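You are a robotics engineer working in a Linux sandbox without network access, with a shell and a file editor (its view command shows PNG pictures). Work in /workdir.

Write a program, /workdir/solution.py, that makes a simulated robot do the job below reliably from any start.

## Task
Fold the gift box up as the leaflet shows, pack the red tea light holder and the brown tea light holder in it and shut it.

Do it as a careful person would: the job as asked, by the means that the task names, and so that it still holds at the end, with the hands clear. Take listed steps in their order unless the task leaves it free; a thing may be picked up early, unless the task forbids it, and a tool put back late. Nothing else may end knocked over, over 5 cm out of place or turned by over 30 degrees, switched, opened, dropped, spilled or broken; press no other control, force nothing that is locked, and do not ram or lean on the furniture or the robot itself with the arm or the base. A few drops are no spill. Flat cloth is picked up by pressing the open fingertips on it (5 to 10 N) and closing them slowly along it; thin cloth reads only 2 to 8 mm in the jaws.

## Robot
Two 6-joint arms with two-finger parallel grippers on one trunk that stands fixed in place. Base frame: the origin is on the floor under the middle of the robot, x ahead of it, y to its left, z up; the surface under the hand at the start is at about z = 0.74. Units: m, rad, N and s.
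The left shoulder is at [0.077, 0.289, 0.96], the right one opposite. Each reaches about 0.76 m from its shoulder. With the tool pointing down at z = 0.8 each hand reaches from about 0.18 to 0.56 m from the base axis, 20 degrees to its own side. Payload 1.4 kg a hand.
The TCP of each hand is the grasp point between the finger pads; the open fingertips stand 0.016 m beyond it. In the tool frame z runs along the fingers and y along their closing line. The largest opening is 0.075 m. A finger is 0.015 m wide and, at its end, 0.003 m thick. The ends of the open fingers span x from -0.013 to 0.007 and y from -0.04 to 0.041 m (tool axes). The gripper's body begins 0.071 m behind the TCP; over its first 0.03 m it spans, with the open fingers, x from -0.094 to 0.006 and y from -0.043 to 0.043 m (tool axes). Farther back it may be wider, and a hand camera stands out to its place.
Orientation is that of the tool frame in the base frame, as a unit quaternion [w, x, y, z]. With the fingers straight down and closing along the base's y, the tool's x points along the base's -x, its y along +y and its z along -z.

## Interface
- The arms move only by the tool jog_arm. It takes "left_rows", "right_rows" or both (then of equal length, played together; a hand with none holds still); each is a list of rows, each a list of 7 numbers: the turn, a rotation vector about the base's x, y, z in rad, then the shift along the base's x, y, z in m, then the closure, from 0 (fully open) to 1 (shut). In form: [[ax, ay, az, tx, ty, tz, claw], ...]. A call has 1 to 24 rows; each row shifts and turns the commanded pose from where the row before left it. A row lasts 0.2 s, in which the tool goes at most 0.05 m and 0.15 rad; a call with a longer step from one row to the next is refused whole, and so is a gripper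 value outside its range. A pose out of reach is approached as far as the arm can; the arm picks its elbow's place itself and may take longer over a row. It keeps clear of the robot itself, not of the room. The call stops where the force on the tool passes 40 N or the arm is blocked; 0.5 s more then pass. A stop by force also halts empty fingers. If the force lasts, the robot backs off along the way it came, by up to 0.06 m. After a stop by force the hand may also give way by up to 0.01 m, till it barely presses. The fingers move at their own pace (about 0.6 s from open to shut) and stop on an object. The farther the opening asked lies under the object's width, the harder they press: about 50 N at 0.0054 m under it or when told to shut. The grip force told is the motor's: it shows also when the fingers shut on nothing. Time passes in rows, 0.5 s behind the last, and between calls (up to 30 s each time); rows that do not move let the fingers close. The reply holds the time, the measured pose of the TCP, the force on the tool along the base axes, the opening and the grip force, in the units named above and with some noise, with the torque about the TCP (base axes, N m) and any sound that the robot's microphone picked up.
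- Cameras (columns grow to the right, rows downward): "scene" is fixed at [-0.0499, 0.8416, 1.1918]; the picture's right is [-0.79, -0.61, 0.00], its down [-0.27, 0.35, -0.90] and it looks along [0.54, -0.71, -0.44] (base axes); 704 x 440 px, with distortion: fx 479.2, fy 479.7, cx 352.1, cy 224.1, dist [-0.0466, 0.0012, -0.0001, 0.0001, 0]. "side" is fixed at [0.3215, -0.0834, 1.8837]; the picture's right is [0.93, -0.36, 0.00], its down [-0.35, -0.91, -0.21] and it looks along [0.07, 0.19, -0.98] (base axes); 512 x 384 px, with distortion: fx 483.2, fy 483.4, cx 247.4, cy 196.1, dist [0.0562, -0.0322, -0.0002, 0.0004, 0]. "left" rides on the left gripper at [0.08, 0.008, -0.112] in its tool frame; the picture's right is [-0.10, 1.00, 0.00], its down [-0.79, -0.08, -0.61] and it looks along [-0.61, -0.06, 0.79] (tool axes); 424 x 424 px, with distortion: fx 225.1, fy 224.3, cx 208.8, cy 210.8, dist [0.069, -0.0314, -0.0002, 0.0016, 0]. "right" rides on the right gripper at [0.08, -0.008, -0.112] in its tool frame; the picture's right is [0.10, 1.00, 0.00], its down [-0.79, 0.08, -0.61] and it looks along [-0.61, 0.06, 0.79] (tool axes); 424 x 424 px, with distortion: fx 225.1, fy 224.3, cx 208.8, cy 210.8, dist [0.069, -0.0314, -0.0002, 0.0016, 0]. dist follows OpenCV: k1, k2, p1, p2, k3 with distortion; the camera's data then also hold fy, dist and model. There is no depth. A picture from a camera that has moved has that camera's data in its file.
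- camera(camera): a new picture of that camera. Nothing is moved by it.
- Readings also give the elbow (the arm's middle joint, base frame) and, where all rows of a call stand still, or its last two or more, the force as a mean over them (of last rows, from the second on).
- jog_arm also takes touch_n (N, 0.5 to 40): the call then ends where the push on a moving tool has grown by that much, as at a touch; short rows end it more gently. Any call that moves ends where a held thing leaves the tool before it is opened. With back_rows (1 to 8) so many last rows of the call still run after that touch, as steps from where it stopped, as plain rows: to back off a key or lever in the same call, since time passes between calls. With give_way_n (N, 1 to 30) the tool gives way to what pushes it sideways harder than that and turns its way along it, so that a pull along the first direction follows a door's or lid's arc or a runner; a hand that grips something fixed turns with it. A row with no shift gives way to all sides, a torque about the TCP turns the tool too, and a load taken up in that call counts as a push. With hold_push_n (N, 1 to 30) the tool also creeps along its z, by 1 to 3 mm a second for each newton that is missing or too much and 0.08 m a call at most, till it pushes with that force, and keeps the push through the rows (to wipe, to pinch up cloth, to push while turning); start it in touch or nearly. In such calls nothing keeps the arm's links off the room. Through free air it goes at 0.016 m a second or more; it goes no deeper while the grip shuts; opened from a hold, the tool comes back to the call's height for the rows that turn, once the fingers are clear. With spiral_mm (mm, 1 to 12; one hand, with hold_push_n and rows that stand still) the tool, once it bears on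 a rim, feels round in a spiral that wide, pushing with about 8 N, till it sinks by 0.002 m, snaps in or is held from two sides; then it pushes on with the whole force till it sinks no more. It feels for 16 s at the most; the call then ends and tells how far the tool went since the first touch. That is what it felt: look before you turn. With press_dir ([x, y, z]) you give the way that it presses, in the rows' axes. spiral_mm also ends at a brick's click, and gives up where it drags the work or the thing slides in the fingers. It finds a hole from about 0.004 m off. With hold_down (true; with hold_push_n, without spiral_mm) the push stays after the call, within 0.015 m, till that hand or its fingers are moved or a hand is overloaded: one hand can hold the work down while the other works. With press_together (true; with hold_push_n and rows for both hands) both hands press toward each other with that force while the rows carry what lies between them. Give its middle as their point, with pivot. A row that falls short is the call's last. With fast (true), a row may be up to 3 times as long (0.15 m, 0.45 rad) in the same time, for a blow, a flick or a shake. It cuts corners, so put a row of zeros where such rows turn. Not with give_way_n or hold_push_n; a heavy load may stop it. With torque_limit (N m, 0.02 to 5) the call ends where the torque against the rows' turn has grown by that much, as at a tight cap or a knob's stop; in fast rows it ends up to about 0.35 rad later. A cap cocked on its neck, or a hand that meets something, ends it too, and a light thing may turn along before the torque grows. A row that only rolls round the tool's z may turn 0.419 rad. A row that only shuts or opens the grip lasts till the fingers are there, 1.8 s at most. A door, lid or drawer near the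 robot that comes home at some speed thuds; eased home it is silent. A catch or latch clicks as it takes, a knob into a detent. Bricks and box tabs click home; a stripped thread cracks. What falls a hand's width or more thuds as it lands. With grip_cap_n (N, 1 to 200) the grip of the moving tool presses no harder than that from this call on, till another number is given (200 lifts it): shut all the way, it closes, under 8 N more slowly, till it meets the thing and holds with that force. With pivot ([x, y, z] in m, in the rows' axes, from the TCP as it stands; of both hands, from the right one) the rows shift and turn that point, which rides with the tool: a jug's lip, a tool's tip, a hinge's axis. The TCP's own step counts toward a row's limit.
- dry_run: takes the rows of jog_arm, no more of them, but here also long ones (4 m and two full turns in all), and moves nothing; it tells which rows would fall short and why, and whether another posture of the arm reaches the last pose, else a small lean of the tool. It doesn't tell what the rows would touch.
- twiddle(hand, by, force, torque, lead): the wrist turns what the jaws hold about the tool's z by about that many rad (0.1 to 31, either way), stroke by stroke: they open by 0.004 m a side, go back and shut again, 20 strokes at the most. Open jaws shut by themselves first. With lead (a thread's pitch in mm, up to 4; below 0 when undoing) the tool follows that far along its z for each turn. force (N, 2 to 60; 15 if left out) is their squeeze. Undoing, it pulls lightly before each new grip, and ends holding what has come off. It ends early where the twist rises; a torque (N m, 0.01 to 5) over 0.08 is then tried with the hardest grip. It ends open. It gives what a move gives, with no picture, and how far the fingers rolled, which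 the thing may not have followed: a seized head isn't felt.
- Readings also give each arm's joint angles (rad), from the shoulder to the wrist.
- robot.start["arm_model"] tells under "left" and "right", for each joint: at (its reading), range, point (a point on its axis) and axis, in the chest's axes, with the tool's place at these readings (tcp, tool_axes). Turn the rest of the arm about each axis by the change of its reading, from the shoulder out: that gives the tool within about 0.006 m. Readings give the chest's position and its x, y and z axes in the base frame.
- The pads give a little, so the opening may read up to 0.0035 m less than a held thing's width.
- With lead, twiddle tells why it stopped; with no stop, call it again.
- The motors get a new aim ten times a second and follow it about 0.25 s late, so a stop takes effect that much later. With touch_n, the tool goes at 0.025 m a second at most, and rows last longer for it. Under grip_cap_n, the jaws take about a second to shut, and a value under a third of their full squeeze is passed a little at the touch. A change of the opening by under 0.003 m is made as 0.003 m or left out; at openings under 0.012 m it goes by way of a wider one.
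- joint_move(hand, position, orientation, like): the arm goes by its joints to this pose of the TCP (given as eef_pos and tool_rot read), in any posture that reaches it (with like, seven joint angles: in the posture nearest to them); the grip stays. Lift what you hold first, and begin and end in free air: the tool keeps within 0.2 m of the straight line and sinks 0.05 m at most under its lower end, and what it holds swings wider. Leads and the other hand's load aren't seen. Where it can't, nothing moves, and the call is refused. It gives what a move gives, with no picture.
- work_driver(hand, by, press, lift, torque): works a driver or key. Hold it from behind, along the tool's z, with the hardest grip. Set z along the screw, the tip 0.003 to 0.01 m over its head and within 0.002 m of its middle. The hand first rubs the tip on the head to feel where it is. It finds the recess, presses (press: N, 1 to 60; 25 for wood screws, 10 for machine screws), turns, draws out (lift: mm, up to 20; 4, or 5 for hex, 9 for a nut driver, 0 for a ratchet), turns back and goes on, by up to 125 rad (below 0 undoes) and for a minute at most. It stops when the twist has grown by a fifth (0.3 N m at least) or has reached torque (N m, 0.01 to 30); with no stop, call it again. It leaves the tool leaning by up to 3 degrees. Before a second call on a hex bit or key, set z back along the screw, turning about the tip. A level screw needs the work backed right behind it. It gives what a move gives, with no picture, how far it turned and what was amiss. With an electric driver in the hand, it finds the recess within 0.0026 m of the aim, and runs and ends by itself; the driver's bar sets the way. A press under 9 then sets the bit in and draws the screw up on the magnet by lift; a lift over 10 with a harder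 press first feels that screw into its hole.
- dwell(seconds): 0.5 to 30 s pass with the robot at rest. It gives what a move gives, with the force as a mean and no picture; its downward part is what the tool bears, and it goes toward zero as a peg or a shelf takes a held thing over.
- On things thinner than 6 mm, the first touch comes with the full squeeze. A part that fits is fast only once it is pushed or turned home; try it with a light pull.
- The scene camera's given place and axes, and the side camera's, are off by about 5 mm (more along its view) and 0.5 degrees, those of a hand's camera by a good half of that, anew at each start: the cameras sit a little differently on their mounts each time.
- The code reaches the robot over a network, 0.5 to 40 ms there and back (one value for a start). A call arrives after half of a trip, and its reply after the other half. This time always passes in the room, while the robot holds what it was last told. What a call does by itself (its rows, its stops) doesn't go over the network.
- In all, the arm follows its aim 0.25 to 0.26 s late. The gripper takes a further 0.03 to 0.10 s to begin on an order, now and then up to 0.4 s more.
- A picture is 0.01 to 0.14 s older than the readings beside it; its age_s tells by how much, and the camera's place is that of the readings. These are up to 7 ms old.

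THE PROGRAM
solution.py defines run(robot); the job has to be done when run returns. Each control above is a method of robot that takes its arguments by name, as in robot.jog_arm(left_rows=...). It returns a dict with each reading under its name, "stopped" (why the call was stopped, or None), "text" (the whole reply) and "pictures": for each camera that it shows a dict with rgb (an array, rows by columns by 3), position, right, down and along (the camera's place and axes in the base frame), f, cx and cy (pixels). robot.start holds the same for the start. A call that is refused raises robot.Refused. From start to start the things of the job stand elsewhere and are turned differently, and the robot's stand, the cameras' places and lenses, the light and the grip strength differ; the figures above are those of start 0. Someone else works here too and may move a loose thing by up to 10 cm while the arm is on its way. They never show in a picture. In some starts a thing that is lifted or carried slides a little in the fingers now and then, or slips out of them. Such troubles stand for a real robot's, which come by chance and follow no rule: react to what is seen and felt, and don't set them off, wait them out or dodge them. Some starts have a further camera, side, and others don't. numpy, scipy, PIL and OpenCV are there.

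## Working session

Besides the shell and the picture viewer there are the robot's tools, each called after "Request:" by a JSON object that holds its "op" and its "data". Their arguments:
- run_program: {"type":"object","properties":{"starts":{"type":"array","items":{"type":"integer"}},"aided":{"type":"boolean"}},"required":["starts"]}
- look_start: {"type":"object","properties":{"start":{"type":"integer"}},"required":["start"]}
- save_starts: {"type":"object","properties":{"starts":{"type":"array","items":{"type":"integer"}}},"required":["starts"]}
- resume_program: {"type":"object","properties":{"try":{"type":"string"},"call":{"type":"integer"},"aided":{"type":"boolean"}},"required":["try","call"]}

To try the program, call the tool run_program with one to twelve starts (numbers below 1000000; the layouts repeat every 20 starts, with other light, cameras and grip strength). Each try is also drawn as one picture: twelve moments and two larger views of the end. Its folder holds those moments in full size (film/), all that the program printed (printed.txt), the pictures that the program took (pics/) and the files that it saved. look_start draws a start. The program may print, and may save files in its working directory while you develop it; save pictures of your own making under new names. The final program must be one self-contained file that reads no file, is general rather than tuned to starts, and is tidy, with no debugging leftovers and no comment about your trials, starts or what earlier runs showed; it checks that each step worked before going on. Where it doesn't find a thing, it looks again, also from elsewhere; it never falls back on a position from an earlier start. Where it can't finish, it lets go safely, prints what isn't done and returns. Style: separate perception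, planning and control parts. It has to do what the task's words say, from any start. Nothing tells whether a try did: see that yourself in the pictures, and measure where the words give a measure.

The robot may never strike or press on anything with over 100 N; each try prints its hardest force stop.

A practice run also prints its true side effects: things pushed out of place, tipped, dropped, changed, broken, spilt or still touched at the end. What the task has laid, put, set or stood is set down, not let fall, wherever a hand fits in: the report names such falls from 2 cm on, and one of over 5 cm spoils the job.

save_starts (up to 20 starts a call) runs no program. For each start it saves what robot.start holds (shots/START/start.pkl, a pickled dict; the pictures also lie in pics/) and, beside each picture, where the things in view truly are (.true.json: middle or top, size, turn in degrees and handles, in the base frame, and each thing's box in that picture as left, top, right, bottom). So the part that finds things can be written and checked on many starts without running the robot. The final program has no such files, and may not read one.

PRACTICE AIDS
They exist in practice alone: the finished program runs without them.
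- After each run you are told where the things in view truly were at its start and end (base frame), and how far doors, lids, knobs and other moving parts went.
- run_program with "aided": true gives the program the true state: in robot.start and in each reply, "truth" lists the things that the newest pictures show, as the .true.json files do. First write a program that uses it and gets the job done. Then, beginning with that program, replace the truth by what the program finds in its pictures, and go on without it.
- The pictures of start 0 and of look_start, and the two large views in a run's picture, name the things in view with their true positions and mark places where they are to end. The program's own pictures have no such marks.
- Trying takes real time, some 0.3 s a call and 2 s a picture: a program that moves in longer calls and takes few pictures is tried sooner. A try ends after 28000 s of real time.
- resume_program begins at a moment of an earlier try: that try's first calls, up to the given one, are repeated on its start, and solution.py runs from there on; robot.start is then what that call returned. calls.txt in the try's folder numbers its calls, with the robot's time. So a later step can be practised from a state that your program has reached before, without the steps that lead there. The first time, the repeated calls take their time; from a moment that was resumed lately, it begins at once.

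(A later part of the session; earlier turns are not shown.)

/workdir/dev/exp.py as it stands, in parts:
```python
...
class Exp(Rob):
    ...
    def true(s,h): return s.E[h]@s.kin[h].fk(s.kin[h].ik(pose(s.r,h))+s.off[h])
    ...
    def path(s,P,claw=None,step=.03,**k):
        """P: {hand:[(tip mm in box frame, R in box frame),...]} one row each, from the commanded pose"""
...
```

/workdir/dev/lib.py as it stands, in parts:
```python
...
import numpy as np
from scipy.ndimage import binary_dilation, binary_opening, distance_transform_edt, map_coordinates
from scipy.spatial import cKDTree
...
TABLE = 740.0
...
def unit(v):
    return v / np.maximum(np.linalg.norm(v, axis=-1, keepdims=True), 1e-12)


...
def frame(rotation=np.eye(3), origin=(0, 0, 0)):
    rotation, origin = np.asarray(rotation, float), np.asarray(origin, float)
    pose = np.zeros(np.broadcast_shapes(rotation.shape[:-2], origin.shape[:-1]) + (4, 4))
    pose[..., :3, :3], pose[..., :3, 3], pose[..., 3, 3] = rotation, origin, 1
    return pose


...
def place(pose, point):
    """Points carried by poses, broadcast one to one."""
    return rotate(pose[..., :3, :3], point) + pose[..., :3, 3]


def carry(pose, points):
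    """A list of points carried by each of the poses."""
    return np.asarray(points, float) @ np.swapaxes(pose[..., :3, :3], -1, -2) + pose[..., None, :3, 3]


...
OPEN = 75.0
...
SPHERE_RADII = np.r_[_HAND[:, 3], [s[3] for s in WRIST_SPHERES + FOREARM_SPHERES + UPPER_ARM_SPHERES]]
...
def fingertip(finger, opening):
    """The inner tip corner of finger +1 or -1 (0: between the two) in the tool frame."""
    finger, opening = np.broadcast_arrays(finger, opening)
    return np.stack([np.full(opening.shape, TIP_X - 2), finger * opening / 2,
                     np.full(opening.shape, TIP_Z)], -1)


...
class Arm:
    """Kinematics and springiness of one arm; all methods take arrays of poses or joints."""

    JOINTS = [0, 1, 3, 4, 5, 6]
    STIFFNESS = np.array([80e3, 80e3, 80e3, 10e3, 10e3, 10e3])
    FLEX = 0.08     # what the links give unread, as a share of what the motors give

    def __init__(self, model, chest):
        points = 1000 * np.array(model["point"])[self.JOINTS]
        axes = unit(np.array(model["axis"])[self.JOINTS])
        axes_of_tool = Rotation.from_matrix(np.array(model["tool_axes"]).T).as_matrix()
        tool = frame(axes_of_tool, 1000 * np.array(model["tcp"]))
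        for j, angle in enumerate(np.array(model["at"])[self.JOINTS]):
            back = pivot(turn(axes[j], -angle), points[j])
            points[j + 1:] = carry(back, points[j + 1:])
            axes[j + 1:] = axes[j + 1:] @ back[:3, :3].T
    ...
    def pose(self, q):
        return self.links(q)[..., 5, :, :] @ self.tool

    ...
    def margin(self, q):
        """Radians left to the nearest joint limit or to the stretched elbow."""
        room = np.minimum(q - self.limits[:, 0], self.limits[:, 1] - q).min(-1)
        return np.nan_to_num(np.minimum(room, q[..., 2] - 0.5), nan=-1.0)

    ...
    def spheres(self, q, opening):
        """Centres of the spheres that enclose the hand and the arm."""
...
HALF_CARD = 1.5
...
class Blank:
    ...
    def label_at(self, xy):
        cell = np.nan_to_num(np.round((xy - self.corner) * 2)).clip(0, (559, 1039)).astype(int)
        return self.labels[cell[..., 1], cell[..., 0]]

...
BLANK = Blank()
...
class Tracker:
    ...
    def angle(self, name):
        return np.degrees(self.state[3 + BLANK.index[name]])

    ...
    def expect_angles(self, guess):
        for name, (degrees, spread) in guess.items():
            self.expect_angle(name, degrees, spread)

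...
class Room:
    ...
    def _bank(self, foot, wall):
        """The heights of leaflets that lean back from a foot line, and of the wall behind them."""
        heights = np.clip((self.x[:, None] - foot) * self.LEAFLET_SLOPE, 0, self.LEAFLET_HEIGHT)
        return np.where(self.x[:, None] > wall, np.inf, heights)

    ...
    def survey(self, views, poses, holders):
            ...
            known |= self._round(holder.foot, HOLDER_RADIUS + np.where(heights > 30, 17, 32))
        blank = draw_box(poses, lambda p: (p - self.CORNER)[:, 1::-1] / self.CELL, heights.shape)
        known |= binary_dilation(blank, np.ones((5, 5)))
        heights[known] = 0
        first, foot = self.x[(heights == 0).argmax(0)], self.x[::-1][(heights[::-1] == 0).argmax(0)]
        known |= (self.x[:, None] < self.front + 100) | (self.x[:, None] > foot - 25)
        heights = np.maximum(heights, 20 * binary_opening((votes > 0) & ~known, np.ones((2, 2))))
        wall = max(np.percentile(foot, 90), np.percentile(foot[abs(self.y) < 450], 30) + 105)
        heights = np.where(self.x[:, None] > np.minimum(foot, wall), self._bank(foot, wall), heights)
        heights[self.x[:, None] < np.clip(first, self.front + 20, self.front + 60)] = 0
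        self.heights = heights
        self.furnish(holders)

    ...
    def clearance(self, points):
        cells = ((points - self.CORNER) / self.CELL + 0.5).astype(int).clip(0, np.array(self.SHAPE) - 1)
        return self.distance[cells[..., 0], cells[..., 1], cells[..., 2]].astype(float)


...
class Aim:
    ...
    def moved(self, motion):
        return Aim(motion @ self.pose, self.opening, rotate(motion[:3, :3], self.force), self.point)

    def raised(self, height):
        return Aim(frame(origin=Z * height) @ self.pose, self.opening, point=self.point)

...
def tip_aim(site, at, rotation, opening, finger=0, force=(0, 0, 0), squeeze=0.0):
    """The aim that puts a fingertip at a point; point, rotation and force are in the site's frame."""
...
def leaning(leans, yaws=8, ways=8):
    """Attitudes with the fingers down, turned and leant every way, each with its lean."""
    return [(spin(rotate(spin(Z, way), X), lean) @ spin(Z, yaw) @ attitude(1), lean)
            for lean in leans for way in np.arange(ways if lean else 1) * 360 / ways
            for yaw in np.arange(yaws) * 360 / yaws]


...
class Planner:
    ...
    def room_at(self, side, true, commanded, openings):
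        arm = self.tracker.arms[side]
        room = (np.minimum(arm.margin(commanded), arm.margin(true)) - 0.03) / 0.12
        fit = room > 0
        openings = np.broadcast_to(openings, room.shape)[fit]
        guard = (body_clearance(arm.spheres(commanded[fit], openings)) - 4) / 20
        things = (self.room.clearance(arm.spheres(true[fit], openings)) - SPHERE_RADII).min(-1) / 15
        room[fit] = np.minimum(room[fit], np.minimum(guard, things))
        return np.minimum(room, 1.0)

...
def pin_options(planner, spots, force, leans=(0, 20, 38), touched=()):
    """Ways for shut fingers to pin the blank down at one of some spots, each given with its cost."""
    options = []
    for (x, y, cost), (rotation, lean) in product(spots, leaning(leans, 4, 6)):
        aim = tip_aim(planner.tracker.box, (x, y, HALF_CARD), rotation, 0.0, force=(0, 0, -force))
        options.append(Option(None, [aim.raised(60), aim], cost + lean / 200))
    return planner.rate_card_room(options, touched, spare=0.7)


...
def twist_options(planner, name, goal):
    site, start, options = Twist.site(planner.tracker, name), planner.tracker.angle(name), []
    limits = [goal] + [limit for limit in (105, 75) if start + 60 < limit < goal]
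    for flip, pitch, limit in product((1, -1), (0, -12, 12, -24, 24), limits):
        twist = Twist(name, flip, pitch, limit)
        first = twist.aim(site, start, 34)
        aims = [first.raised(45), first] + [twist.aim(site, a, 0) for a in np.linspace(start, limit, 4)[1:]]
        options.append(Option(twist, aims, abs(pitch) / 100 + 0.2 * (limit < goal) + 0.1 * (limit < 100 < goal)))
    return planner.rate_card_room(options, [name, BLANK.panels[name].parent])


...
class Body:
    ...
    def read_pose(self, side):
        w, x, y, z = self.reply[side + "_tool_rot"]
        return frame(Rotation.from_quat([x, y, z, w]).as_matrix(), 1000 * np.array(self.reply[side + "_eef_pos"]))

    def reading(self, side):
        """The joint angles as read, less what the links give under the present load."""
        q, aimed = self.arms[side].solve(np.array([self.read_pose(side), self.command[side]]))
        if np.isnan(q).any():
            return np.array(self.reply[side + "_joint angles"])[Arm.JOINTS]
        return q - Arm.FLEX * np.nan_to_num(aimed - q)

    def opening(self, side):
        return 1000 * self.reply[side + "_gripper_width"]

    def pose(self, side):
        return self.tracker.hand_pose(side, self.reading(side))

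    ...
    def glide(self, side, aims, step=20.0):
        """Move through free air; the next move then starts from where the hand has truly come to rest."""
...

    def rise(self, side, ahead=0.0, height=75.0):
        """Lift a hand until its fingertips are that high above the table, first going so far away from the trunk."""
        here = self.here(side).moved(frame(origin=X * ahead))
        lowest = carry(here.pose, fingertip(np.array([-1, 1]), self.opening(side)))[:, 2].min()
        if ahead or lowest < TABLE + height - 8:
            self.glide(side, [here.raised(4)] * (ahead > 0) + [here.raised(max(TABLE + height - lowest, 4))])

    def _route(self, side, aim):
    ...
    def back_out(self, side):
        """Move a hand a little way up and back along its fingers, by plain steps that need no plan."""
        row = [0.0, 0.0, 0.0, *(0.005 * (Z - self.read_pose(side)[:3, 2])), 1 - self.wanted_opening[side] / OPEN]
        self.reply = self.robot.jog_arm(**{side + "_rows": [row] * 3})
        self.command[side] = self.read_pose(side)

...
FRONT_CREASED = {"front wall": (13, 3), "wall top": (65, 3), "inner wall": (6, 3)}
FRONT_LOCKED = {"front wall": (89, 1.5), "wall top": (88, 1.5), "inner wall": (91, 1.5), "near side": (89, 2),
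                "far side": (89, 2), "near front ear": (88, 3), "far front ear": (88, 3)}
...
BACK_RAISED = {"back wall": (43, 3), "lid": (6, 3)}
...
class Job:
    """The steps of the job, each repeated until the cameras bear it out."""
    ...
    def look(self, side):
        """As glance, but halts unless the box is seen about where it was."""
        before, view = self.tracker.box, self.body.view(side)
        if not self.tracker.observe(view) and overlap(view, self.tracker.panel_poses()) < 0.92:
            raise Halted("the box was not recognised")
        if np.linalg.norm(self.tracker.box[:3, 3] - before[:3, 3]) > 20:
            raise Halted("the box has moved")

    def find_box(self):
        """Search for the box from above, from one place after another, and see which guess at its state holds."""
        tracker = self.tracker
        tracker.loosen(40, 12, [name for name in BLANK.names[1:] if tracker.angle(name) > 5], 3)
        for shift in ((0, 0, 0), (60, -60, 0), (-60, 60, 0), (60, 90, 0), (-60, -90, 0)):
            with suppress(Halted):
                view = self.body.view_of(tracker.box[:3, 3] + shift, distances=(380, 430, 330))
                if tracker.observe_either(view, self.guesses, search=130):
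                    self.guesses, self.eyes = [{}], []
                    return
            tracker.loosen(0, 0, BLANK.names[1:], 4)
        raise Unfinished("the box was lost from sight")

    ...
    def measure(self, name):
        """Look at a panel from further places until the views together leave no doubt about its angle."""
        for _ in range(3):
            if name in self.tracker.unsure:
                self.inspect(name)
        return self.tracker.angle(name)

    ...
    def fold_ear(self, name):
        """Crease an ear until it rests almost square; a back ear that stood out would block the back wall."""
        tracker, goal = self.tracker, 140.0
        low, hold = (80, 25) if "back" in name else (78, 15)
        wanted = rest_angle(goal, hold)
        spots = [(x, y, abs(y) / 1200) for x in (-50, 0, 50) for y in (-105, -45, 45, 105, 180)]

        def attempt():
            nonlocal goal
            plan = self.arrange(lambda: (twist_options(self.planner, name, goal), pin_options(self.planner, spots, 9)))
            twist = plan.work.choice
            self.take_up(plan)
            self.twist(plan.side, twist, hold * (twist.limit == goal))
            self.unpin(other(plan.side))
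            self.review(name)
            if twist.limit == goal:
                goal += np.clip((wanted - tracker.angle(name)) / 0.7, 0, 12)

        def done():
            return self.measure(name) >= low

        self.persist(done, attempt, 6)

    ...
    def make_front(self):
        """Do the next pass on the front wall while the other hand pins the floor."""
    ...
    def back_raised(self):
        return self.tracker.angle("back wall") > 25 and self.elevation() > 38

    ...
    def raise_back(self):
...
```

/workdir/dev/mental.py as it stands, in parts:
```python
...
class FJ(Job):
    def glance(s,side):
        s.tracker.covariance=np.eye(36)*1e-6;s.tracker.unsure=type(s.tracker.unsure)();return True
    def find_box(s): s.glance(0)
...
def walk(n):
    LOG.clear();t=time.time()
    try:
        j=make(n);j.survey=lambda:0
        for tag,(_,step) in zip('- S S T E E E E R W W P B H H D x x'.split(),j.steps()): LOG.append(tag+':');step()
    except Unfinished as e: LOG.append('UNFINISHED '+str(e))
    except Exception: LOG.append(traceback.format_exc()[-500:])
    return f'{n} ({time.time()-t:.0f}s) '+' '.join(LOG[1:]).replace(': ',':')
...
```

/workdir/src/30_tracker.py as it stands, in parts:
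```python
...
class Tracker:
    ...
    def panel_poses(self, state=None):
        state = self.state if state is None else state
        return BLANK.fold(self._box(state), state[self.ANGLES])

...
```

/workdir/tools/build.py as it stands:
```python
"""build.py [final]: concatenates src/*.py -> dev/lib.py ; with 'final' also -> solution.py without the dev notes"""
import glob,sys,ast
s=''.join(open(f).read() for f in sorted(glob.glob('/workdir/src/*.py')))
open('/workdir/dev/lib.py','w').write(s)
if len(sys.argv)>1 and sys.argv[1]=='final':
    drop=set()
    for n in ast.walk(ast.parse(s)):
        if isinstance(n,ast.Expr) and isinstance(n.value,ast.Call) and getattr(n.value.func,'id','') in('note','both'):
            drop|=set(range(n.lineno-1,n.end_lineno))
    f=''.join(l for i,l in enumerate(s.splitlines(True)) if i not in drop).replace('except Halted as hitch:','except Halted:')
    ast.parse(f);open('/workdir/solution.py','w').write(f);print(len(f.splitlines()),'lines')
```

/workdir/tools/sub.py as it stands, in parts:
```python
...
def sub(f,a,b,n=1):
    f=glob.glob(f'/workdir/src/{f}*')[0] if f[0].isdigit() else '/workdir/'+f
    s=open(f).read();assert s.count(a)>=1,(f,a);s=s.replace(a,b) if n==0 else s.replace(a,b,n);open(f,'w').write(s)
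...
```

```bash
cd /workdir && ls runs | tail -20 && cat tools/l && cat tools/s && cat dev/harness.py && cat dev/res.py dev/whole.py
```

```text
099_start88
099_start93
099_start94
100_start67
101_start120
101_start121
101_start122
101_start123
101_start124
101_start125
101_start126
101_start127
101_start128
101_start129
102_start104
102_start108
102_start124
102_start126
102_start127
102_start128
#!/bin/bash
# l RUN FROMTAG [N] : compact log from a mark on
sed -n "/MARK $2 /,\$p" /workdir/runs/$1/out.txt | sed -E 's/np.float64//g; s/ (L|R|LF|RF|F|T|I|LW|RW)(8[3-9]|9[0-9])\??\b//g; s/\?+ /? /g; s/\[ +/[/g; s/ +/ /g; s/\.[0-9]*([], )])/\1/g' | cut -c1-${W:-165} | head -${3:-40}
#!/bin/bash
# s RUN.. : marks and hitches only
for R in "$@"; do echo "## $R"; grep -E "MARK|HITCH|UNFIN|Error|wall [0-9]" /workdir/runs/$R/out.txt | sed -E 's/=== MARK ([A-Za-z0-9]+) t ([0-9]+).*/\1/; s/ \|.*//; s/; the commanded.*//; s/\(the readings.*//; s/stopped in //' | cut -c1-${W:-90} | tr '\n' ';'; echo; done
"""dev wrapper: logs calls, truth, overlays; checkpoints for resume"""
import pickle,time,traceback,os,sys
from viz import *
import lib
np.set_printoptions(precision=1,suppress=True,linewidth=200)
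class Rec:
    def __init__(s,robot,n=0):
        s.robot=robot;s.start=robot.start;s.Refused=robot.Refused;s.n=n;s.truth={};s.box=None;s.extra=[];s.things={};s.seen(robot.start)
    def seen(s,r):
        s.fresh=tangles(r.get('truth'));s.truth.update(s.fresh)
        for t in r.get('truth') or []:
            if t['name']=='gift box': s.box=(round(t['centre'][0]*1000),round(t['centre'][1]*1000),round(t['centre'][2]*1000)-741,t['yaw'],t['tilt'])
        for t in r.get('truth') or []:
            if 'leaflet' in t['name'] or t['name'].startswith('mill') or t['name'] in ('maple band','top cross'):
                c=np.r_[np.array(t['centre'][:2])*1000,t['yaw']];o=s.things.setdefault(t['name'],(c,s.n))
                if abs(c-o[0]).max()>1.5:
                    p(s.n,'MOVED',t['name'],c-o[0],'since',o[1]);s.things[t['name']]=(c,s.n)
                else: s.things[t['name']]=(o[0],s.n)
        std={'stopped','text','clock','truth','pictures','chest position','chest axes','taken','arm_model'}
        s.extra+=[(s.n,k,v) for k,v in r.items() if k not in std and not k.startswith(('left_','right_')) and 'joints allow' not in k and 'head pan' not in k]
    def __getattr__(s,name):
        f=getattr(s.robot,name)
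        def g(**k):
            s.n+=1;r=f(**k);s.seen(r);return r
        return g
class H:
    job=None;rec=None;out=None;last='left';looks=[];verbose=False;cheat=False
def p(*a): print(*a,file=H.out,flush=True)
def fmt(a): return f'{a:.1f}' if isinstance(a,(float,np.floating)) else str(a.round(1)) if isinstance(a,np.ndarray) else str(a)
def status():
    b=H.job.body;s=H.last;T=b.tracker;pt=getattr(H,'pt',fingertip(0,0.))
    M=inverse(T.box)@b.pose(s);F=T.box[:3,:3].T@b.force(s,pt);ex=H.rec.extra;H.rec.extra=[]
    return f"{s[0]} {fmt(place(M,pt))} F{F.round().astype(int)} f{np.linalg.norm(b.reply[s+'_wrist_force']):.0f} w{b.opening(s):.0f} g{b.reply[s+'_grasp_force']:.0f} | "+' '.join(f'{SH[k]}{v:.0f}'+'?'*(k not in H.rec.fresh) for k,v in H.rec.truth.items() if abs(v)>1.5 and (H.watch is None or SH[k] in H.watch))+(f' {ex}'[:150] if ex and 'stops so far' not in str(ex) and 'stopped' not in str(ex) else '')
H.watch=None
def note(*w): p(H.rec.n,*map(fmt,w),'|',status())
lib.note=note
_move=Body.move_together
def move(self,paths,*a,**k):
    H.last=list(paths)[-1];H.pt=paths[H.last][-1].point;H.pts={**getattr(H,'pts',{}),**{s:v[-1].point for s,v in paths.items()}}
    self.__dict__.setdefault('clicks',0)
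    try:
        for s,aims in paths.items():
            arm=self.arms[s];q=np.r_[[self.reading(s)+self.tracker.state[Tracker.OFFSETS[s]]],self.planner.joints(s,aims)[0]]
            q=np.concatenate([np.linspace(a_,b_,4) for a_,b_ in zip(q,q[1:])])
            sp=arm.spheres(q,np.full(len(q),aims[-1].opening));c=self.planner.room.clearance(sp)-SPHERE_RADII;c[sp[...,2]<TABLE+60]=99
            if c.min()<6:
                i,j=np.unravel_index(c.argmin(),c.shape);p(H.rec.n,'NEAR',s,round(c.min()),f'{i}/{len(q)} sphere',j,sp[i,j].round(),[f.name for f in traceback.extract_stack()[-6:-1] if f.name not in('move','glide')][-2:])
    except Exception as e: p('monitor',e)
    try:_move(self,paths,*a,**k)
    except Halted as e: note('HALT',e);raise
    if H.verbose: note('.')
Body.move_together=move
_obs=Tracker.observe
def observe(self,view,search=0.):
    side,reading=view.side,view.reading
    before=(self.state.copy(),self.covariance.copy(),dict(self.correction));h0=inverse(self.box)@self.hand_pose(side,reading);vague=list(self.unsure)
    if H.cheat:
        for n,v in H.rec.fresh.items(): self.expect_angle(n,v,.5)
        if H.rec.box and np.hypot(*(self.state[:2]-H.rec.box[:2]))>28: search=max(search,50)
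    ok=_obs(self,view,search);h1=inverse(self.box)@self.hand_pose(side,reading);H.last=side
    cv2.imwrite(f'look{H.rec.n:03d}.jpg',overlay(view,self.panel_poses()))
    tr=H.rec.truth
    H.looks.append((H.rec.n,side,view.data,np.packbits(view.usable),reading,view.mount,before,dict(tr),H.rec.box,search,np.median(H.job.body.table_colours[side],0),set(H.rec.fresh)))
    e=np.r_[self.state[:2],np.degrees(self.state[2])]-np.array(H.rec.box or (0,)*5)[[0,1,3]]
    p(H.rec.n,'  look',side[0],f'q{self.quality:.2f}/{overlap(view,self.panel_poses()):.2f} j{(h1[:3,3]-h0[:3,3]).round().astype(int)}',' '.join(f'{SH[n]}={self.angle(n):.0f}{"~"*(n in self.unsure)}({tr.get(n,np.nan):.0f}{"?"*(n not in H.rec.fresh)})' for n in BLANK.names[1:] if n in vague or n in self.unsure or (n in H.rec.fresh and abs(self.angle(n)-tr[n])>4)),'err',e.round().astype(int))
    return ok
Tracker.observe=observe
def mark(tag):
    b=H.job.body;r=b.robot;b.robot=None;rep=b.reply;b.reply={k:v for k,v in rep.items() if k!='pictures'}
    b.tracker.recent=[];pickle.dump((H.job,H.rec.n,H.rec.truth),open(f'ck{H.rec.n}.pkl','wb'));b.robot=r;b.reply=rep
    p(H.rec.n,'=== MARK',tag,'t',round(rep['clock']),' '.join(f'{SH[k]}{v:.0f}' for k,v in H.rec.truth.items() if abs(v)>1.5),H.rec.box)
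def begin(robot,ck=None):
    H.out=open('out.txt','w');H.rec=Rec(robot)
    if ck:
        H.job,H.rec.n,tr=pickle.load(open('/workdir/runs/'+ck,'rb'));H.job.body.robot=H.rec;H.job.body.__dict__.setdefault('holding',{});H.job.body.tracker.__dict__.setdefault('unsure',{});H.job.body.tracker.recent=[];H.job.__dict__.setdefault('guesses',[{}]);H.job.__dict__.setdefault('rolled',False);H.job.planner.__dict__.setdefault('missed',{'left':[],'right':[]});H.rec.truth={**tr,**H.rec.truth}
    else: H.job=Job(H.rec)
    return H.job
def guarded(f):
    def run(robot):
        t=time.time()
        try: f(robot)
        except BaseException: p(traceback.format_exc()[-1500:])
        import resource;p('wall',round(time.time()-t),'MB',resource.getrusage(resource.RUSAGE_SELF).ru_maxrss//1000,'clock',H.job.body.reply['clock'],'n',H.rec.n)
        pickle.dump(H.looks,open('looks.pkl','wb'))
    return run
def snap(cam='scene'): 
    r=H.rec.camera(camera=cam);cv2.imwrite(f'snap{H.rec.n:03d}.jpg',r['pictures'][cam]['rgb'][...,::-1])
def both(*w):
    b=H.job.body;T=b.tracker;x,y,_,yaw,tilt=H.rec.box;B=frame(spin(Z,yaw),(x,y,741.5));o=[]
    for s in SIDES:
        pt=H.pts.get(s,fingertip(0,0.));o.append(f"{s[0]}{place(inverse(B)@b.pose(s),pt).round().astype(int)} F{(B[:3,:3].T@b.force(s,pt)).round().astype(int)} w{b.opening(s):.0f}")
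    p(H.rec.n,*map(fmt,w),*o,' '.join(f'{SH[k]}{v:.0f}'+'?'*(k not in H.rec.fresh) for k,v in H.rec.truth.items() if SH[k] in 'B D LW RW P'.split()),H.rec.box)
lib.both=both
TAGS='survey S1 S2 T E1 E2 E3 E4 R W1 W2 P B H1 H2 D'.split()+['x']*9
def drive(robot,ck=None,first=None,last=None):
    j=ck if isinstance(ck,Job) else begin(robot,ck);on=first is None
    try:
        for tag,(_,step) in zip(TAGS,j.steps()):
            on=on or tag==first
            if not on: continue
            step();mark(tag)
            if tag==last: break
    except (Unfinished,Halted) as e: p('UNFINISHED',e);mark('fail')
    snap()
    return j
import sys,glob;sys.path.insert(0,'/workdir/dev')
from harness import *
def resume(robot,first,last,runs='069_*'):
    """picks the checkpoint whose clock matches"""
    t=robot.start['clock']
    for f in glob.glob(f'/workdir/runs/{runs}/out.txt'):
        for l in open(f):
            w=l.split()
            if '=== MARK' in l and abs(float(w[5])-t)<1.01:
                ck=f.split('/')[3]+f'/ck{w[0]}.pkl'
                j=pickle.load(open('/workdir/runs/'+ck,'rb'))[0]
                if np.allclose(j.body.reply['left_eef_pos'],robot.start['left_eef_pos'],atol=.003): return drive(robot,ck,first,last) if first else begin(robot,ck)
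    raise ValueError('no checkpoint')
import sys;sys.path.insert(0,'/workdir/dev')
from harness import *
@guarded
def run(robot):
    H.cheat=False
    drive(robot)
```

```bash
cd /workdir && tools/l 102_start127 S2 60 | cut -c1-220
```

```text
(no output)
```

```bash
cd /workdir && grep -n "MARK" runs/102_start127/out.txt; sed -n '/MARK S1 /,$p' runs/102_start127/out.txt | sed -E 's/np.float64//g; s/ +/ /g' | cut -c1-230 | head -60
```

```text
16:20 === MARK survey t 32  (270, 169, 0, 1.0, 0)
60:154 === MARK S1 t 446 RF-13 RB-13 R87 (288, 160, 0, 11.0, 0)
139:289 === MARK fail t 709 RF-13 RB-13 R87 L71 (385, -22, 0, 36.0, 0)
154 === MARK S1 t 446 RF-13 RB-13 R87 (288, 160, 0, 11.0, 0)
154 carry right 0.8 Grasp(foot=array([302.6, -95.8, 740. ]), yaw=15, pitch=0, slanted=False) Grasp(foot=array([ 275., -420., 740.]), yaw=0, pitch=0, slanted=False) | l [ 74.1 -4.4 150.6] F[0 0 0] f5 w75 g0 | RF-13 RB-13 R87
158 holder [-5.8 2.7 0. ] | r [ -23.3 -264. 88. ] F[0 0 0] f6 w75 g0 | RF-13 RB-13? R87?
162 holder [-0.3 0.3 0. ] | r [ -31.7 -260.5 41.7] F[0 0 0] f2 w75 g0 | RF-13 RB-13? R87?
165 down | r [ -35.2 -261.6 6.9] F[ 1 0 -3] f4 w75 g0 | RF-13 RB-13? R87?
166 gripped | r [ -32.6 -259.7 6.6] F[0 0 1] f0 w56 g26 | RF-13 RB-13? R87?
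172 set | r [-127.4 -572.4 5.2] F[ 0 0 -1] f3 w56 g27 | RF-13? RB-13? R87?
175 carry right 0.5 Grasp(foot=array([181.7, -67.8, 740. ]), yaw=120, pitch=27, slanted=True) Grasp(foot=array([ 200., -145., 740.]), yaw=105, pitch=27, slanted=False) | r [ -89.7 -562.8 190.2] F[0 0 0] f5 w75 g0 | RF-13? RB-13? R
178 holder [-8.1 7.9 0. ] | r [ -96.5 -195.8 88.8] F[0 0 0] f8 w75 g0 | RF-13 RB-13? R87?
182 holder [0.9 0.3 0. ] | r [-126.8 -194.5 41.8] F[0 0 0] f0 w75 g0 | RF-13 RB-13? R87?
185 down | r [-132.3 -194.5 11.8] F[-3 0 -8] f8 w74 g0 | RF-13 RB-13? R87?
186 gripped | r [-135.4 -195.6 11.7] F[-2 0 -4] f4 w55 g26 | RF-13 RB-13? R87?
192 set | r [-132.6 -287.6 9.8] F[-1 0 -5] f5 w55 g26 | RF-13? RB-13? R87?
195 slide left Pinch(name='far side', flip=1, pitch=-28, along=30) [348. -1.] 30.0 0.8 | r [-107.9 -315.2 187.9] F[0 0 0] f3 w75 g0 | RF-13? RB-13? R87?
198 look l q0.82/0.99 j[1 0 0] err [-21 6 2]
207 look l q0.94/0.98 j[-7 0 -2] err [-18 6 1]
207 plan left 0.9 Stroke(length=47.9, flip=-1, pitch=0, along=25, roll=38, press=20, grip=13) None | l [ 32.4 2. 121.2] F[0 0 0] f9 w74 g0 | RF-13 RB-13 R87
209 look l q0.95/0.99 j[ 0 1 -2] err [-18 6 1]
215 grip 15.1 66.0 | l [-70.8 -26.3 1.9] F[ 2 -2 -20] f23 w66 g13 | RF-13 RB-13 R87
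216 top 45.5 53.0 | l [-70.6 -25.1 0.9] F[ 4 -2 -18] f20 w55 g0 | RF-13 RB-13 R87 L17
222 look l q0.93/0.97 j[-2 1 -1] L=16~(17) err [-17 6 1]
224 look l q0.96/0.99 j[ 2 -1 1] L=16(17) err [-18 5 1]
229 grip 19.6 64.6 | l [-65.5 -23.7 1.3] F[ 2 -3 -22] f21 w65 g14 | RF-13 RB-13 R87 L17
230 top 69.1 50.3 | l [-66.8 -24.1 0.6] F[ 4 -2 -21] f20 w51 g6 | RF-13 RB-13 R87 L65
236 look l q0.90/0.97 j[-6 1 -1] L=33~(35) err [-17 5 1]
238 look l q0.96/0.99 j[ 1 -1 2] L=34(35) err [-18 5 1]
243 grip 25.7 63.9 | l [-58.8 -26. 2.1] F[ 2 -2 -20] f21 w64 g2 | RF-13 RB-13 R87 L35
244 top 99.7 37.4 | l [-56.7 -28.3 1.4] F[ 4 -2 -19] f24 w37 g0 | RF-13 RB-13 R87 L104
250 look l q0.96/0.96 j[-4 0 0] L=58~(60) err [-16 6 2]
252 look l q0.96/0.98 j[2 0 0] L=57(60) err [-16 5 1]
257 grip 39.5 68.3 | l [-47.1 -23.9 1.1] F[ 2 -2 -20] f20 w68 g0 | RF-13 RB-13 R87 L60
258 HALT stopped in row 16 (left hand): the force on the tool passed its limit at 40 N (the readings are from after the stop); the commanded pose is now the measured one | l [-51.5 -39.2 6.3] F[0 0 0] f10 w20 g1 | RF-13 RB-13 R87 
259 HALT an aim is out of reach | l [-45.6 -70.4 20.5] F[0 0 0] f16 w32 g1 | RF-13 RB-13 R87 L125
261 HALT an aim is out of reach | l [-49.3 -81. 19.3] F[0 0 0] f6 w44 g1 | RF-13 RB-13 R87 L112
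263 HALT an aim is out of reach | l [-48.4 -80.3 31.8] F[0 0 0] f4 w56 g0 | RF-13 RB-13 R87 L71
265 HALT stopped in row 1 (left hand): the force on the tool passed its limit at 40 N (the readings are from after the stop); the commanded pose is now the measured one | l [-33.4 -93.3 43. ] F[0 0 0] f15 w69 g0 | RF-13 RB-13 R87 
267 HALT an aim is out of reach | l [-28.1 -84.1 39.6] F[0 0 0] f15 w74 g0 | RF-13 RB-13 R87 L71
268 HALT an aim is out of reach | l [-14.9 -95.3 56.1] F[0 0 0] f3 w74 g0 | RF-13 RB-13 R87 L71
268 HALT an aim is out of reach | l [-14.9 -95.3 56.1] F[0 0 0] f3 w74 g0 | RF-13 RB-13 R87 L71
268 HALT an aim is out of reach | l [-14.9 -95.3 56.1] F[0 0 0] f3 w74 g0 | RF-13 RB-13 R87 L71
268 HITCH no free way | l [-14.9 -95.3 56.1] F[0 0 0] f3 w74 g0 | RF-13 RB-13 R87 L71
269 HALT stopped in row 6 (left hand): the force on the tool passed its limit at 40 N (the readings are from after the stop); the commanded pose is now the measured one | l [-11.3 -87.4 51.9] F[0 0 0] f10 w74 g0 | RF-13 RB-13 R87 
270 NEAR left 2 0/16 sphere 35 [540. -59. 963.] ['persist', 'let_go']
271 HALT an aim is out of reach | l [ 0.1 -91.6 70.6] F[0 0 0] f9 w74 g0 | RF-13 RB-13 R87 L71
272 NEAR left -3 0/16 sphere 35 [545. -54. 991.] ['persist', 'let_go']
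273 HALT an aim is out of reach | l [ 6.4 -92.1 72.2] F[0 0 0] f3 w74 g0 | RF-13 RB-13 R87 L71
274 NEAR left -3 0/16 sphere 35 [545. -52. 981.] ['persist', 'let_go']
275 HALT an aim is out of reach | l [ 7.9 -89.3 72.8] F[0 0 0] f8 w74 g0 | RF-13 RB-13 R87 L71
276 NEAR left -8 0/16 sphere 35 [550. -47. 995.] ['persist', 'let_go']
277 HALT an aim is out of reach | l [ 15.5 -88.6 64.1] F[0 0 0] f14 w74 g0 | RF-13 RB-13 R87 L71
280 NEAR left -13 0/4 sphere 35 [553. -43. 990.] ['travel', 'rise']
281 HALT stopped in row 1 (left hand): the force on the tool passed its limit at 40 N (the readings are from after the stop); the commanded pose is now the measured one | l [ 19.2 -90.6 73.2] F[0 0 0] f2 w74 g0 | RF-13 RB-13 R87 L
281 HALT an aim is out of reach | l [ 19.2 -90.6 73.2] F[0 0 0] f2 w74 g0 | RF-13 RB-13 R87 L71
281 HALT an aim is out of reach | l [ 19.2 -90.6 73.2] F[0 0 0] f2 w74 g0 | RF-13 RB-13 R87 L71
281 NEAR left -8 0/4 sphere 35 [551. -44. 989.] ['travel', 'rise']
282 HALT stopped in row 1 (left hand): the force on the tool passed its limit at 40 N (the readings are from after the stop); the commanded pose is now the measured one | l [ 18.6 -88.5 67.2] F[0 0 0] f4 w74 g0 | RF-13 RB-13 R87 L
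282 HALT an aim is out of reach | l [ 18.6 -88.5 67.2] F[0 0 0] f4 w74 g0 | RF-13 RB-13 R87 L71
282 HALT an aim is out of reach | l [ 18.6 -88.5 67.2] F[0 0 0] f4 w74 g0 | RF-13 RB-13 R87 L71
283 NEAR left -8 0/4 sphere 35 [551. -44. 973.] ['travel', 'rise']
284 HALT stopped in row 2 (left hand): the force on the tool passed its limit at 40 N (the readings are from after the stop); the commanded pose is now the measured one | l [ 18.6 -89.7 63.8] F[0 0 0] f12 w74 g0 | RF-13 RB-13 R87 
```

```bash
cd /workdir && ls runs/102_start127 | grep -v look | head -20; sed -n '255,268p' runs/102_start127/calls.txt | cut -c1-260; cat dev/mental.py
```

```text
calls.txt
ck154.pkl
ck20.pkl
ck289.pkl
film
film.png
out.txt
pics
printed.txt
snap290.jpg
solution.py
255 661.6 s jog_arm
256 663.5 s jog_arm
257 664.6 s jog_arm
258 669.0 s jog_arm
259 670.9 s jog_arm
260 672.0 s jog_arm
261 673.6 s jog_arm
262 674.8 s jog_arm
263 676.3 s jog_arm
264 677.5 s jog_arm
265 678.1 s jog_arm
266 679.4 s jog_arm
267 681.3 s jog_arm
268 682.6 s jog_arm
"""kinematic walk through the whole job on the 20 layouts (no physics)"""
import sys,glob,json,pickle,time,traceback; sys.path.insert(0,'/workdir/dev')
import lib; from lib import *
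np.set_printoptions(precision=0,suppress=True,linewidth=200)
def layout(n):
    T={}
    for f in glob.glob(f'/workdir/shots/{n}/pics/*.true.json'):
        for t in json.load(open(f))['things']:
            if 'centre' in t: T[t['name'],tuple(t['centre'])]=t
    T=list(T.values());g=lambda k:[np.array(t['centre'])*1000 for t in T if t['name']==k]
    box=[t for t in T if t['name']=='gift box'][0]
    ref={'mill head':(335,-193),'maple band':(225,-193),'mill collar':(255,-288),'mill knob':(355,-288),'mill foot':(405,-408)}
    d=[g(k)[0][:2]-v for k,v in ref.items() if g(k)]
    return box,g('tea light holder'),(d[0].round() if d else None),g('gift box leaflet')
LOG=[]
class FB(Body):
    def __init__(s,robot):
        s.q=None;super().__init__(robot);s.q={k:s.arms[k].solve(Body.read_pose(s,k)) for k in SIDES};s.w=dict(s.wanted_opening);s.bad=set()
        for k in SIDES:
            v=HandView(robot.start['pictures'][k],k,s.q[k],s.read_pose(k));v.hide_own_hand(75);s.lenses[k]=v
    def read_pose(s,side): return Body.read_pose(s,side) if s.q is None else s.arms[side].pose(s.q[side])
    def reading(s,side): return s.q[side]
    def opening(s,side): return max(s.w[side],2.5)
    def wait(s,t): pass
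    def view(s,side): return None
    def move_together(s,paths,step=8,grip=None,slips=0):
        s.holding.update({k:v[-1] for k,v in paths.items()})
        who=[f.name for f in traceback.extract_stack() if f.name not in('move','glide','settle','move_together','servo')][-1]
        for side,aims in paths.items():
            tr,cm=s.planner.joints(side,aims);arm=s.arms[side];w=np.array([a.opening for a in aims])
            if np.isnan(cm).any(): LOG.append(f'!reach:{who}');raise Halted('reach')
            o=other(side);oc=s.arms[o].solve(s.command[o])
            for tag,v in (('lim',arm.margin(cm).min()*100),('guard',body_clearance(arm.spheres(cm,w)).min()),('room',(s.planner.room.clearance(arm.spheres(tr,w))-SPHERE_RADII).min()),
                          ('arms',arm_clearance(arm.spheres(cm,w),s.arms[o].spheres(oc,s.w[o])).min())):
                if v<0 and (tag,who) not in s.bad: s.bad.add((tag,who));LOG.append(f'!{tag}{v:.0f}:{who}')
            s.q[side]=tr[-1];s.command[side]=arm.pose(cm[-1]);s.wanted_opening[side]=w[-1];s.w[side]=56 if w[-1]==40 else w[-1]
        s.clicks+=who=='roll_over'
class FJ(Job):
    def glance(s,side):
        s.tracker.covariance=np.eye(36)*1e-6;s.tracker.unsure=type(s.tracker.unsure)();return True
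    def find_box(s): s.glance(0)
    def find_holder(s,c): pass
    def spot_holder(s,*a): return True
    def stroke(s,side,name,stroke,goal,hold):
        a=Job.stroke(s,side,name,stroke,goal,hold)
        if s.bend(name)<40: s.tracker.expect_angle(name,s.tracker.angle(name)+(12 if name!='wall top' else 0),1)
        s.look(side);return a
def note(*w):
    if w[0]=='plan': LOG.append(f'{w[1][0]}{w[2]:.1f}')
    if w[0]=='slide': LOG.append(f'[{w[1][0]}>{w[3][0]:.0f},{w[3][1]:.0f},{w[4]:.0f}]')
    if w[0]=='carry': LOG.append(f'<{w[1][0]}{w[2]:.1f} p{w[3].pitch} {"box" if w[4].foot[2]>741 else w[4].foot[:2]}>')
    if w[0]=='HITCH': LOG.append(f'HITCH({w[1]})')
lib.note=note;lib.both=lambda *a:0;lib.Body=FB
EXTRA=json.load(open('/workdir/dev/extra.json'))
def make(n):
    class R: start=pickle.load(open(f'/workdir/shots/{n}/start.pkl','rb'))
    j=FJ(R);box,hs,d,leaf=layout(n);e=EXTRA.get(str(n),{})
    d=np.array(e['d']) if 'd' in e else d;hs=hs+[np.r_[h,0] for h in e.get('h',[])]
    j.tracker.expect_box(frame(spin(Z,box['yaw']),np.array(box['centre'])*1000),1,1);r=j.room;r.front=132+d[0]
    ly=leaf[0][1] if leaf else box['centre'][1]*1000+60
    foot=np.where((abs(r.y-ly)<215)|(r.y<-190+d[1]),468+d[0],610+d[0]);h=r._bank(foot,580+d[0])
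    for x,y,rad,hh in [(335,-193,28,65),(225,-193,33,35),(255,-288,28,50),(355,-288,12,30),(405,-408,35,150)]+[(290,642+60*k,20,130) for k in range(4)]+[(195,677+60*k,18,60) for k in range(4)]+[(400,700,65,50)]:
        h=np.maximum(h,r._round(np.array([x,y])+d,rad)*hh)
    r.heights=h;j.holders={c:Holder(c,np.r_[p[:2],TABLE],1) for c,p in zip(('red','brown'),hs)};r.furnish(list(j.holders.values()));j.look(0)
    return j
def walk(n):
    LOG.clear();t=time.time()
    try:
        j=make(n);j.survey=lambda:0
        for tag,(_,step) in zip('- S S T E E E E R W W P B H H D x x'.split(),j.steps()): LOG.append(tag+':');step()
    except Unfinished as e: LOG.append('UNFINISHED '+str(e))
    except Exception: LOG.append(traceback.format_exc()[-500:])
    return f'{n} ({time.time()-t:.0f}s) '+' '.join(LOG[1:]).replace(': ',':')
if __name__=='__main__':
    if sys.argv[1]=='list':
        for n in range(20):
            b,h,d,l=layout(n);print(n,[x[:2] for x in h],d,[x[:2] for x in l])
    else:
        from multiprocessing import Pool
        for o in Pool(1).imap(walk,range(20) if sys.argv[1]=='all' else map(int,sys.argv[1:])): print(o,flush=True)
```

```bash
cd /workdir && cp -r src src_102 && cat tools/sub.py && PYTHONPATH=tools python3 - <<'EOF'
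from sub import *
sub('10', 'q[..., 2] - 0.5), nan=-1.0)', 'q[..., 2] - self.STRETCHED), nan=-1.0)')
sub('10', '''    FLEX = 0.08     # what the links give unread, as a share of what the motors give
''', '''    FLEX = 0.08         # what the links give unread, as a share of what the motors give
    STRETCHED = 0.63    # the elbow's angle, in radians, below which too little reach is left
''')
sub('60', '''    def rise(self, side, ahead=0.0, height=75.0):
        """Lift a hand until its fingertips are that high above the table, first going so far away from the trunk."""
        here = self.here(side).moved(frame(origin=X * ahead))
        lowest = carry(here.pose, fingertip(np.array([-1, 1]), self.opening(side)))[:, 2].min()
        if ahead or lowest < TABLE + height - 8:
            self.glide(side, [here.raised(4)] * (ahead > 0) + [here.raised(max(TABLE + height - lowest, 4))])
''', '''    def way_out(self, side, usual):
        """The direction in which to free a hand: the usual one, or towards its shoulder if the arm is stretched."""
        if self.reading(side)[2] > Arm.STRETCHED + 0.1:
            return usual
        return unit((self.arms[side].points[0] - self.pose(side)[:3, 3]) * (1, 1, 0))

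    def rise(self, side, aside=0.0, height=75.0):
        """Lift a hand until its fingertips are that high above the table, first going so far to free it."""
        here = self.here(side).moved(frame(origin=self.way_out(side, X) * aside))
        lowest = carry(here.pose, fingertip(np.array([-1, 1]), self.opening(side)))[:, 2].min()
        if aside or lowest < TABLE + height - 8:
            self.glide(side, [here.raised(4)] * (aside > 0) + [here.raised(max(TABLE + height - lowest, 4))])
''')
sub('60', '''        """Move a hand a little way up and back along its fingers, by plain steps that need no plan."""
        row = [0.0, 0.0, 0.0, *(0.005 * (Z - self.read_pose(side)[:3, 2])), 1 - self.wanted_opening[side] / OPEN]
''', '''        """Move a hand a little way up and back, by plain steps that need no plan."""
        step = 0.005 * (Z + self.way_out(side, -self.read_pose(side)[:3, 2]))
        row = [0.0, 0.0, 0.0, *step, 1 - self.wanted_opening[side] / OPEN]
''')
sub('50', 'for a in np.linspace(start, limit, 4)[1:]]', 'for a in np.linspace(start, limit, 6)[1:]]')
sub('50', '''    """Ways for shut fingers to pin the blank down at one of some spots, each given with its cost."""
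    options = []
    for (x, y, cost), (rotation, lean) in product(spots, leaning(leans, 4, 6)):
        aim = tip_aim(planner.tracker.box, (x, y, HALF_CARD), rotation, 0.0, force=(0, 0, -force))
''', '''    """Ways for shut fingers to pin the blank down at one of those spots, each given with its cost, that lie low."""
    poses, options = planner.tracker.panel_poses(), []
    low = [(x, y, cost) for x, y, cost in spots
           if place(poses[BLANK.label_at(np.array([x, y]))], (x, y, 0))[2] < TABLE + 15]
    for (x, y, cost), (rotation, lean) in product(low, leaning(leans, 4, 6)):
        aim = tip_aim(planner.tracker.box, (x, y, HALF_CARD), rotation, 0.0, force=(0, 0, -force))
''')
sub('10', 'from scipy.ndimage import binary_dilation, binary_opening, distance_transform_edt, map_coordinates',
    'from scipy.ndimage import binary_dilation, binary_opening, distance_transform_edt, map_coordinates, minimum_filter1d')
sub('40', '''        heights = np.where(self.x[:, None] > np.minimum(foot, wall), self._bank(foot, wall), heights)
''', '''        heights = np.where(self.x[:, None] > np.minimum(foot, wall), self._bank(foot, wall), heights)
        heights = np.maximum(heights, self._bank(minimum_filter1d(foot, 7), wall))
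''')
sub('70', '''        tracker, goal = self.tracker, 140.0
        low, hold = (80, 25) if "back" in name else (78, 15)
''', '''        tracker = self.tracker
        goal, low, hold = (148, 83, 25) if "back" in name else (140, 78, 15)
''')
EOF
python3 tools/build.py; grep -n "def draw_box" -A14 src/30_tracker.py
```

```text
import glob
def sub(f,a,b,n=1):
    f=glob.glob(f'/workdir/src/{f}*')[0] if f[0].isdigit() else '/workdir/'+f
    s=open(f).read();assert s.count(a)>=1,(f,a);s=s.replace(a,b) if n==0 else s.replace(a,b,n);open(f,'w').write(s)
def between(f,a,b,new):
    f=glob.glob(f'/workdir/src/{f}*')[0] if f[0].isdigit() else '/workdir/'+f
    s=open(f).read();i=s.index(a);j=s.index(b,i) if b else len(s);open(f,'w').write(s[:i]+new+s[j:])
245:def draw_box(poses, to_pixels, shape):
246-    """The box's silhouette in an image, given the mapping from points to its pixels."""
247-    image = np.zeros(shape, np.uint8)
248-    for pose, corners in zip(poses, BLANK.corners):
249-        cv2.fillPoly(image, [np.round(to_pixels(carry(pose, corners)).clip(-9999, 9999)).astype(np.int32)], 1)
250-    return image
251-
252-
253-def overlap(view, poses):
254-    """How well the box's silhouette covers the card and spares the table, from 0 to 1."""
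255-    box = draw_box(poses, view.pixels, view.usable.shape) > 0
256-    near = cv2.dilate(box.astype(np.uint8), np.ones((61, 61), np.uint8)) > 0
257-    return (box & view.card).sum() / (((box & view.table) | (near & view.card)).sum() + 300)
258-
259-
```

```bash
cd /workdir && grep -h -E "turned [0-9]|MARK E[1-4]" runs/099_start*/out.txt runs/102_start*/out.txt | sed -E 's/ +/ /g' | awk '/turned/{printf "turned %s; ", $3} /MARK/{print $4, $0}' | sed -E 's/[0-9]+ === MARK E[1-4] t [0-9]+//; s/\(.*//' | grep -E "E3|E4" | cut -c1-140 | head -50
```

```text
turned 140.0; E3  LB83 L88 I8 T8 RB-18 R89 LF82 RF83 
turned 140.0; E4  LB83 L88 I8 T8 RB83 R89 LF82 RF83 
turned 140.0; E3  R88 RB-14 RF83 L87 LB83 T9 LF83 I6 
turned 140.0; E4  R88 RB83 RF83 L87 LB83 T9 LF83 I6 
turned 140.0; E3  LB83 L86 RB-21 R89 LF83 T8 I12 RF83 
turned 140.0; E4  LB83 L86 RB83 R89 LF83 T8 I12 RF83 
turned 75; turned 140.0; E3  I14 T3 LF83 RF83 R87 RB-9 L87 LB83 
turned 140.0; E4  I14 T3 LF83 RF83 R88 RB83 L87 LB83 
turned 140.0; E3  L88 LB83 LF82 R90 RB-22 T3 I10 RF83 
turned 140.0; E4  L88 LB83 LF82 R89 RB83 T3 I10 RF83 
turned 105; turned 140.0; E3  RB-13 R88 RF83 I7 T8 L87 LF83 LB83 
turned 105; turned 140.0; E4  RB83 R88 RF82 I7 T8 L87 LF83 LB83 
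turned 140.0; E3  L86 LF83 LB83 T10 I3 R89 RF82 RB-14 
turned 140.0; E4  L86 LF83 LB83 T10 I3 R89 RF82 RB83 
turned 140.0; E3  L86 LB83 R90 RB-22 LF83 RF83 I14 
turned 140.0; E4  L86 LB83 R89 RB83 LF83 RF83 I14 
turned 140.0; E3  LB83 L87 I17 RB-24 R90 LF82 RF83 
turned 140.0; E4  LB83 L87 I17 RB83 R90 LF82 RF83 
turned 140.0; E3  RB-11 R88 LB83 RF83 T2 I14 L87 LF82 
turned 140.0; E4  RB83 R88 LB83 RF83 T2 I14 L87 LF82 
turned 75; turned 140.0; E3  R88 RB-13 RF83 I9 T7 L88 LB83 LF83 
turned 140.0; E4  R88 RB83 RF83 I9 T7 L87 LB83 LF83 
turned 140.0; E3  I7 T8 L87 LF83 LB83 RF82 R88 RB-21 
turned 140.0; E4  I7 T8 L87 LF83 LB83 RF82 R89 RB83 
turned 75; turned 105; turned 140.0; E3  R89 RB-26 RF83 T4 I11 L88 LB83 LF83 
turned 140.0; E4  R89 RB83 RF83 T4 I11 L88 LB83 LF82 
turned 75; turned 105; turned 140.0; E3  I4 T11 RF82 RB-13 R88 LB82 L87 LF82 
turned 140.0; E4  I4 T11 RF82 RB83 R89 LB82 L87 LF82 
turned 75; turned 105; turned 140.0; E3  RB-19 R89 RF83 LB83 L88 LF82 T8 I8 
turned 140.0; E4  RB83 R89 RF83 LB82 L87 LF82 T8 I8 
turned 140.0; E3  RB-15 LB83 R88 L88 T10 RF83 LF83 I4 
turned 140.0; E4  RB83 LB83 R88 L88 T10 RF83 LF83 I4 
turned 105; turned 140.0; E3  RB-13 R87 LB83 L88 RF83 T10 I6 LF83 
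turned 140.0; E4  RB84 R88 LB83 L88 RF83 T10 I6 LF83 
```

```bash
cd /workdir && PYTHONPATH=tools python3 - <<'EOF'
from sub import *
sub('40', '''        heights = np.where(self.x[:, None] > np.minimum(foot, wall), self._bank(foot, wall), heights)
        heights = np.maximum(heights, self._bank(minimum_filter1d(foot, 7), wall))
''', '''        foot = minimum_filter1d(foot, 7)
        heights = np.where(self.x[:, None] > np.minimum(foot, wall), self._bank(foot, wall), heights)
''')
sub('50', '''        things = (self.room.clearance(arm.spheres(true[fit], openings)) - SPHERE_RADII).min(-1) / 15
        room[fit] = np.minimum(room[fit], np.minimum(guard, things))
''', '''        berth = (self.room.clearance(arm.spheres(true[fit], openings)) - SPHERE_RADII).min(-1)
        room[fit] = np.min([room[fit], guard, berth / 15, 0.8 + berth / 200], 0)
''')
EOF
python3 tools/build.py; export OMP_NUM_THREADS=1 OPENBLAS_NUM_THREADS=1; nproc; free -g | head -2; (timeout 560 python3 dev/mental.py all > /tmp/mental_new.txt 2>&1; cat /tmp/mental_new.txt)
```

```text
1
               total        used        free      shared  buff/cache   available
Mem:               3           0           3           0           0           3
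0 (1s) 
1 (0s) 
2 (1s) 
3 (1s) 
4 (1s) 
5 (1s) 
6 (0s) 
7 (1s) 
8 (0s) 
9 (0s) 
10 (0s) 
11 (0s) 
12 (1s) 
13 (0s) 
14 (0s) 
15 (0s) 
16 (1s) 
17 (0s) 
18 (0s) 
19 (0s) 
```

```bash
cd /workdir && export OMP_NUM_THREADS=1 OPENBLAS_NUM_THREADS=1; python3 - <<'EOF'
import sys; sys.path.insert(0,'dev')
import mental
print(mental.walk(0), mental.LOG)
EOF
```

```text
0 (1s)  ['                                    ~~~~~~^^^\n  File "/workdir/dev/lib.py", line 2074, in look\n    if not self.tracker.observe(view) and overlap(view, self.tracker.panel_poses()) < 0.92:\n           ~~~~~~~~~~~~~~~~~~~~^^^^^^\n  File "/workdir/dev/lib.py", line 830, in observe\n    before, side = deepcopy((self.state, self.covariance, self.unsure)), view.side\n                                                                         ^^^^^^^^^\nAttributeError: \'NoneType\' object has no attribute \'side\'\n']
```

```bash
cd /workdir && export OMP_NUM_THREADS=1 OPENBLAS_NUM_THREADS=1; PYTHONPATH=tools python3 - <<'EOF'
from sub import *
sub('dev/mental.py', '    def find_box(s): s.glance(0)\n', '    def find_box(s): s.glance(0)\n    def look(s,side): s.glance(0)\n    def measure(s,name): return s.tracker.angle(name)\n    def back_raised(s): return s.__dict__.get("up",0)\n    def raise_back(s):\n        Job.raise_back(s);s.up=1;s.tracker.expect_angles(BACK_RAISED)\n    def make_front(s):\n        Job.make_front(s);s.tracker.expect_angles(FRONT_LOCKED if s.rolled else FRONT_CREASED)\n')
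sub('dev/mental.py', "'- S S T E E E E R W W P B H H D x x'", "'- S S T E E E E R W W P B H H D x x'")
EOF
timeout 300 python3 dev/mental.py 0 7
```

```text
0 (33s) S:l1.0 S:l0.8 T:l0.8 l1.0 E:r0.8 E:[l>348,98,0] r0.8 E:l0.8 E:l0.8 R:r0.7 r0.2 ^^^^^^^^^^^^^^^^^^^^^^^^^^^^^^^^^^^^^
  File "/workdir/dev/lib.py", line 860, in observe_either
    merit = self.observe(view, search) * self.quality * overlap(view, self.panel_poses())
            ~~~~~~~~~~~~^^^^^^^^^^^^^^
  File "/workdir/dev/lib.py", line 830, in observe
    before, side = deepcopy((self.state, self.covariance, self.unsure)), view.side
                                                                         ^^^^^^^^^
AttributeError:'NoneType' object has no attribute 'side'

7 (45s) S:l0.6 S:<r0.6 p27 [ 252. -420.]> <r0.5 p0 [ 402. -295.]> [l>348,-1,30] l0.9 T:r0.8 r1.0 E:r0.8 E:[r>294,32,15] r0.8 E:[l>330,98,0] l0.8 E:l0.8 R:r0.6 r0.3 ^^^^^^^^^^^^^^^^^^^^^^^^^^^^^^^^^^^^^
  File "/workdir/dev/lib.py", line 860, in observe_either
    merit = self.observe(view, search) * self.quality * overlap(view, self.panel_poses())
            ~~~~~~~~~~~~^^^^^^^^^^^^^^
  File "/workdir/dev/lib.py", line 830, in observe
    before, side = deepcopy((self.state, self.covariance, self.unsure)), view.side
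                                                                         ^^^^^^^^^
AttributeError:'NoneType' object has no attribute 'side'
```

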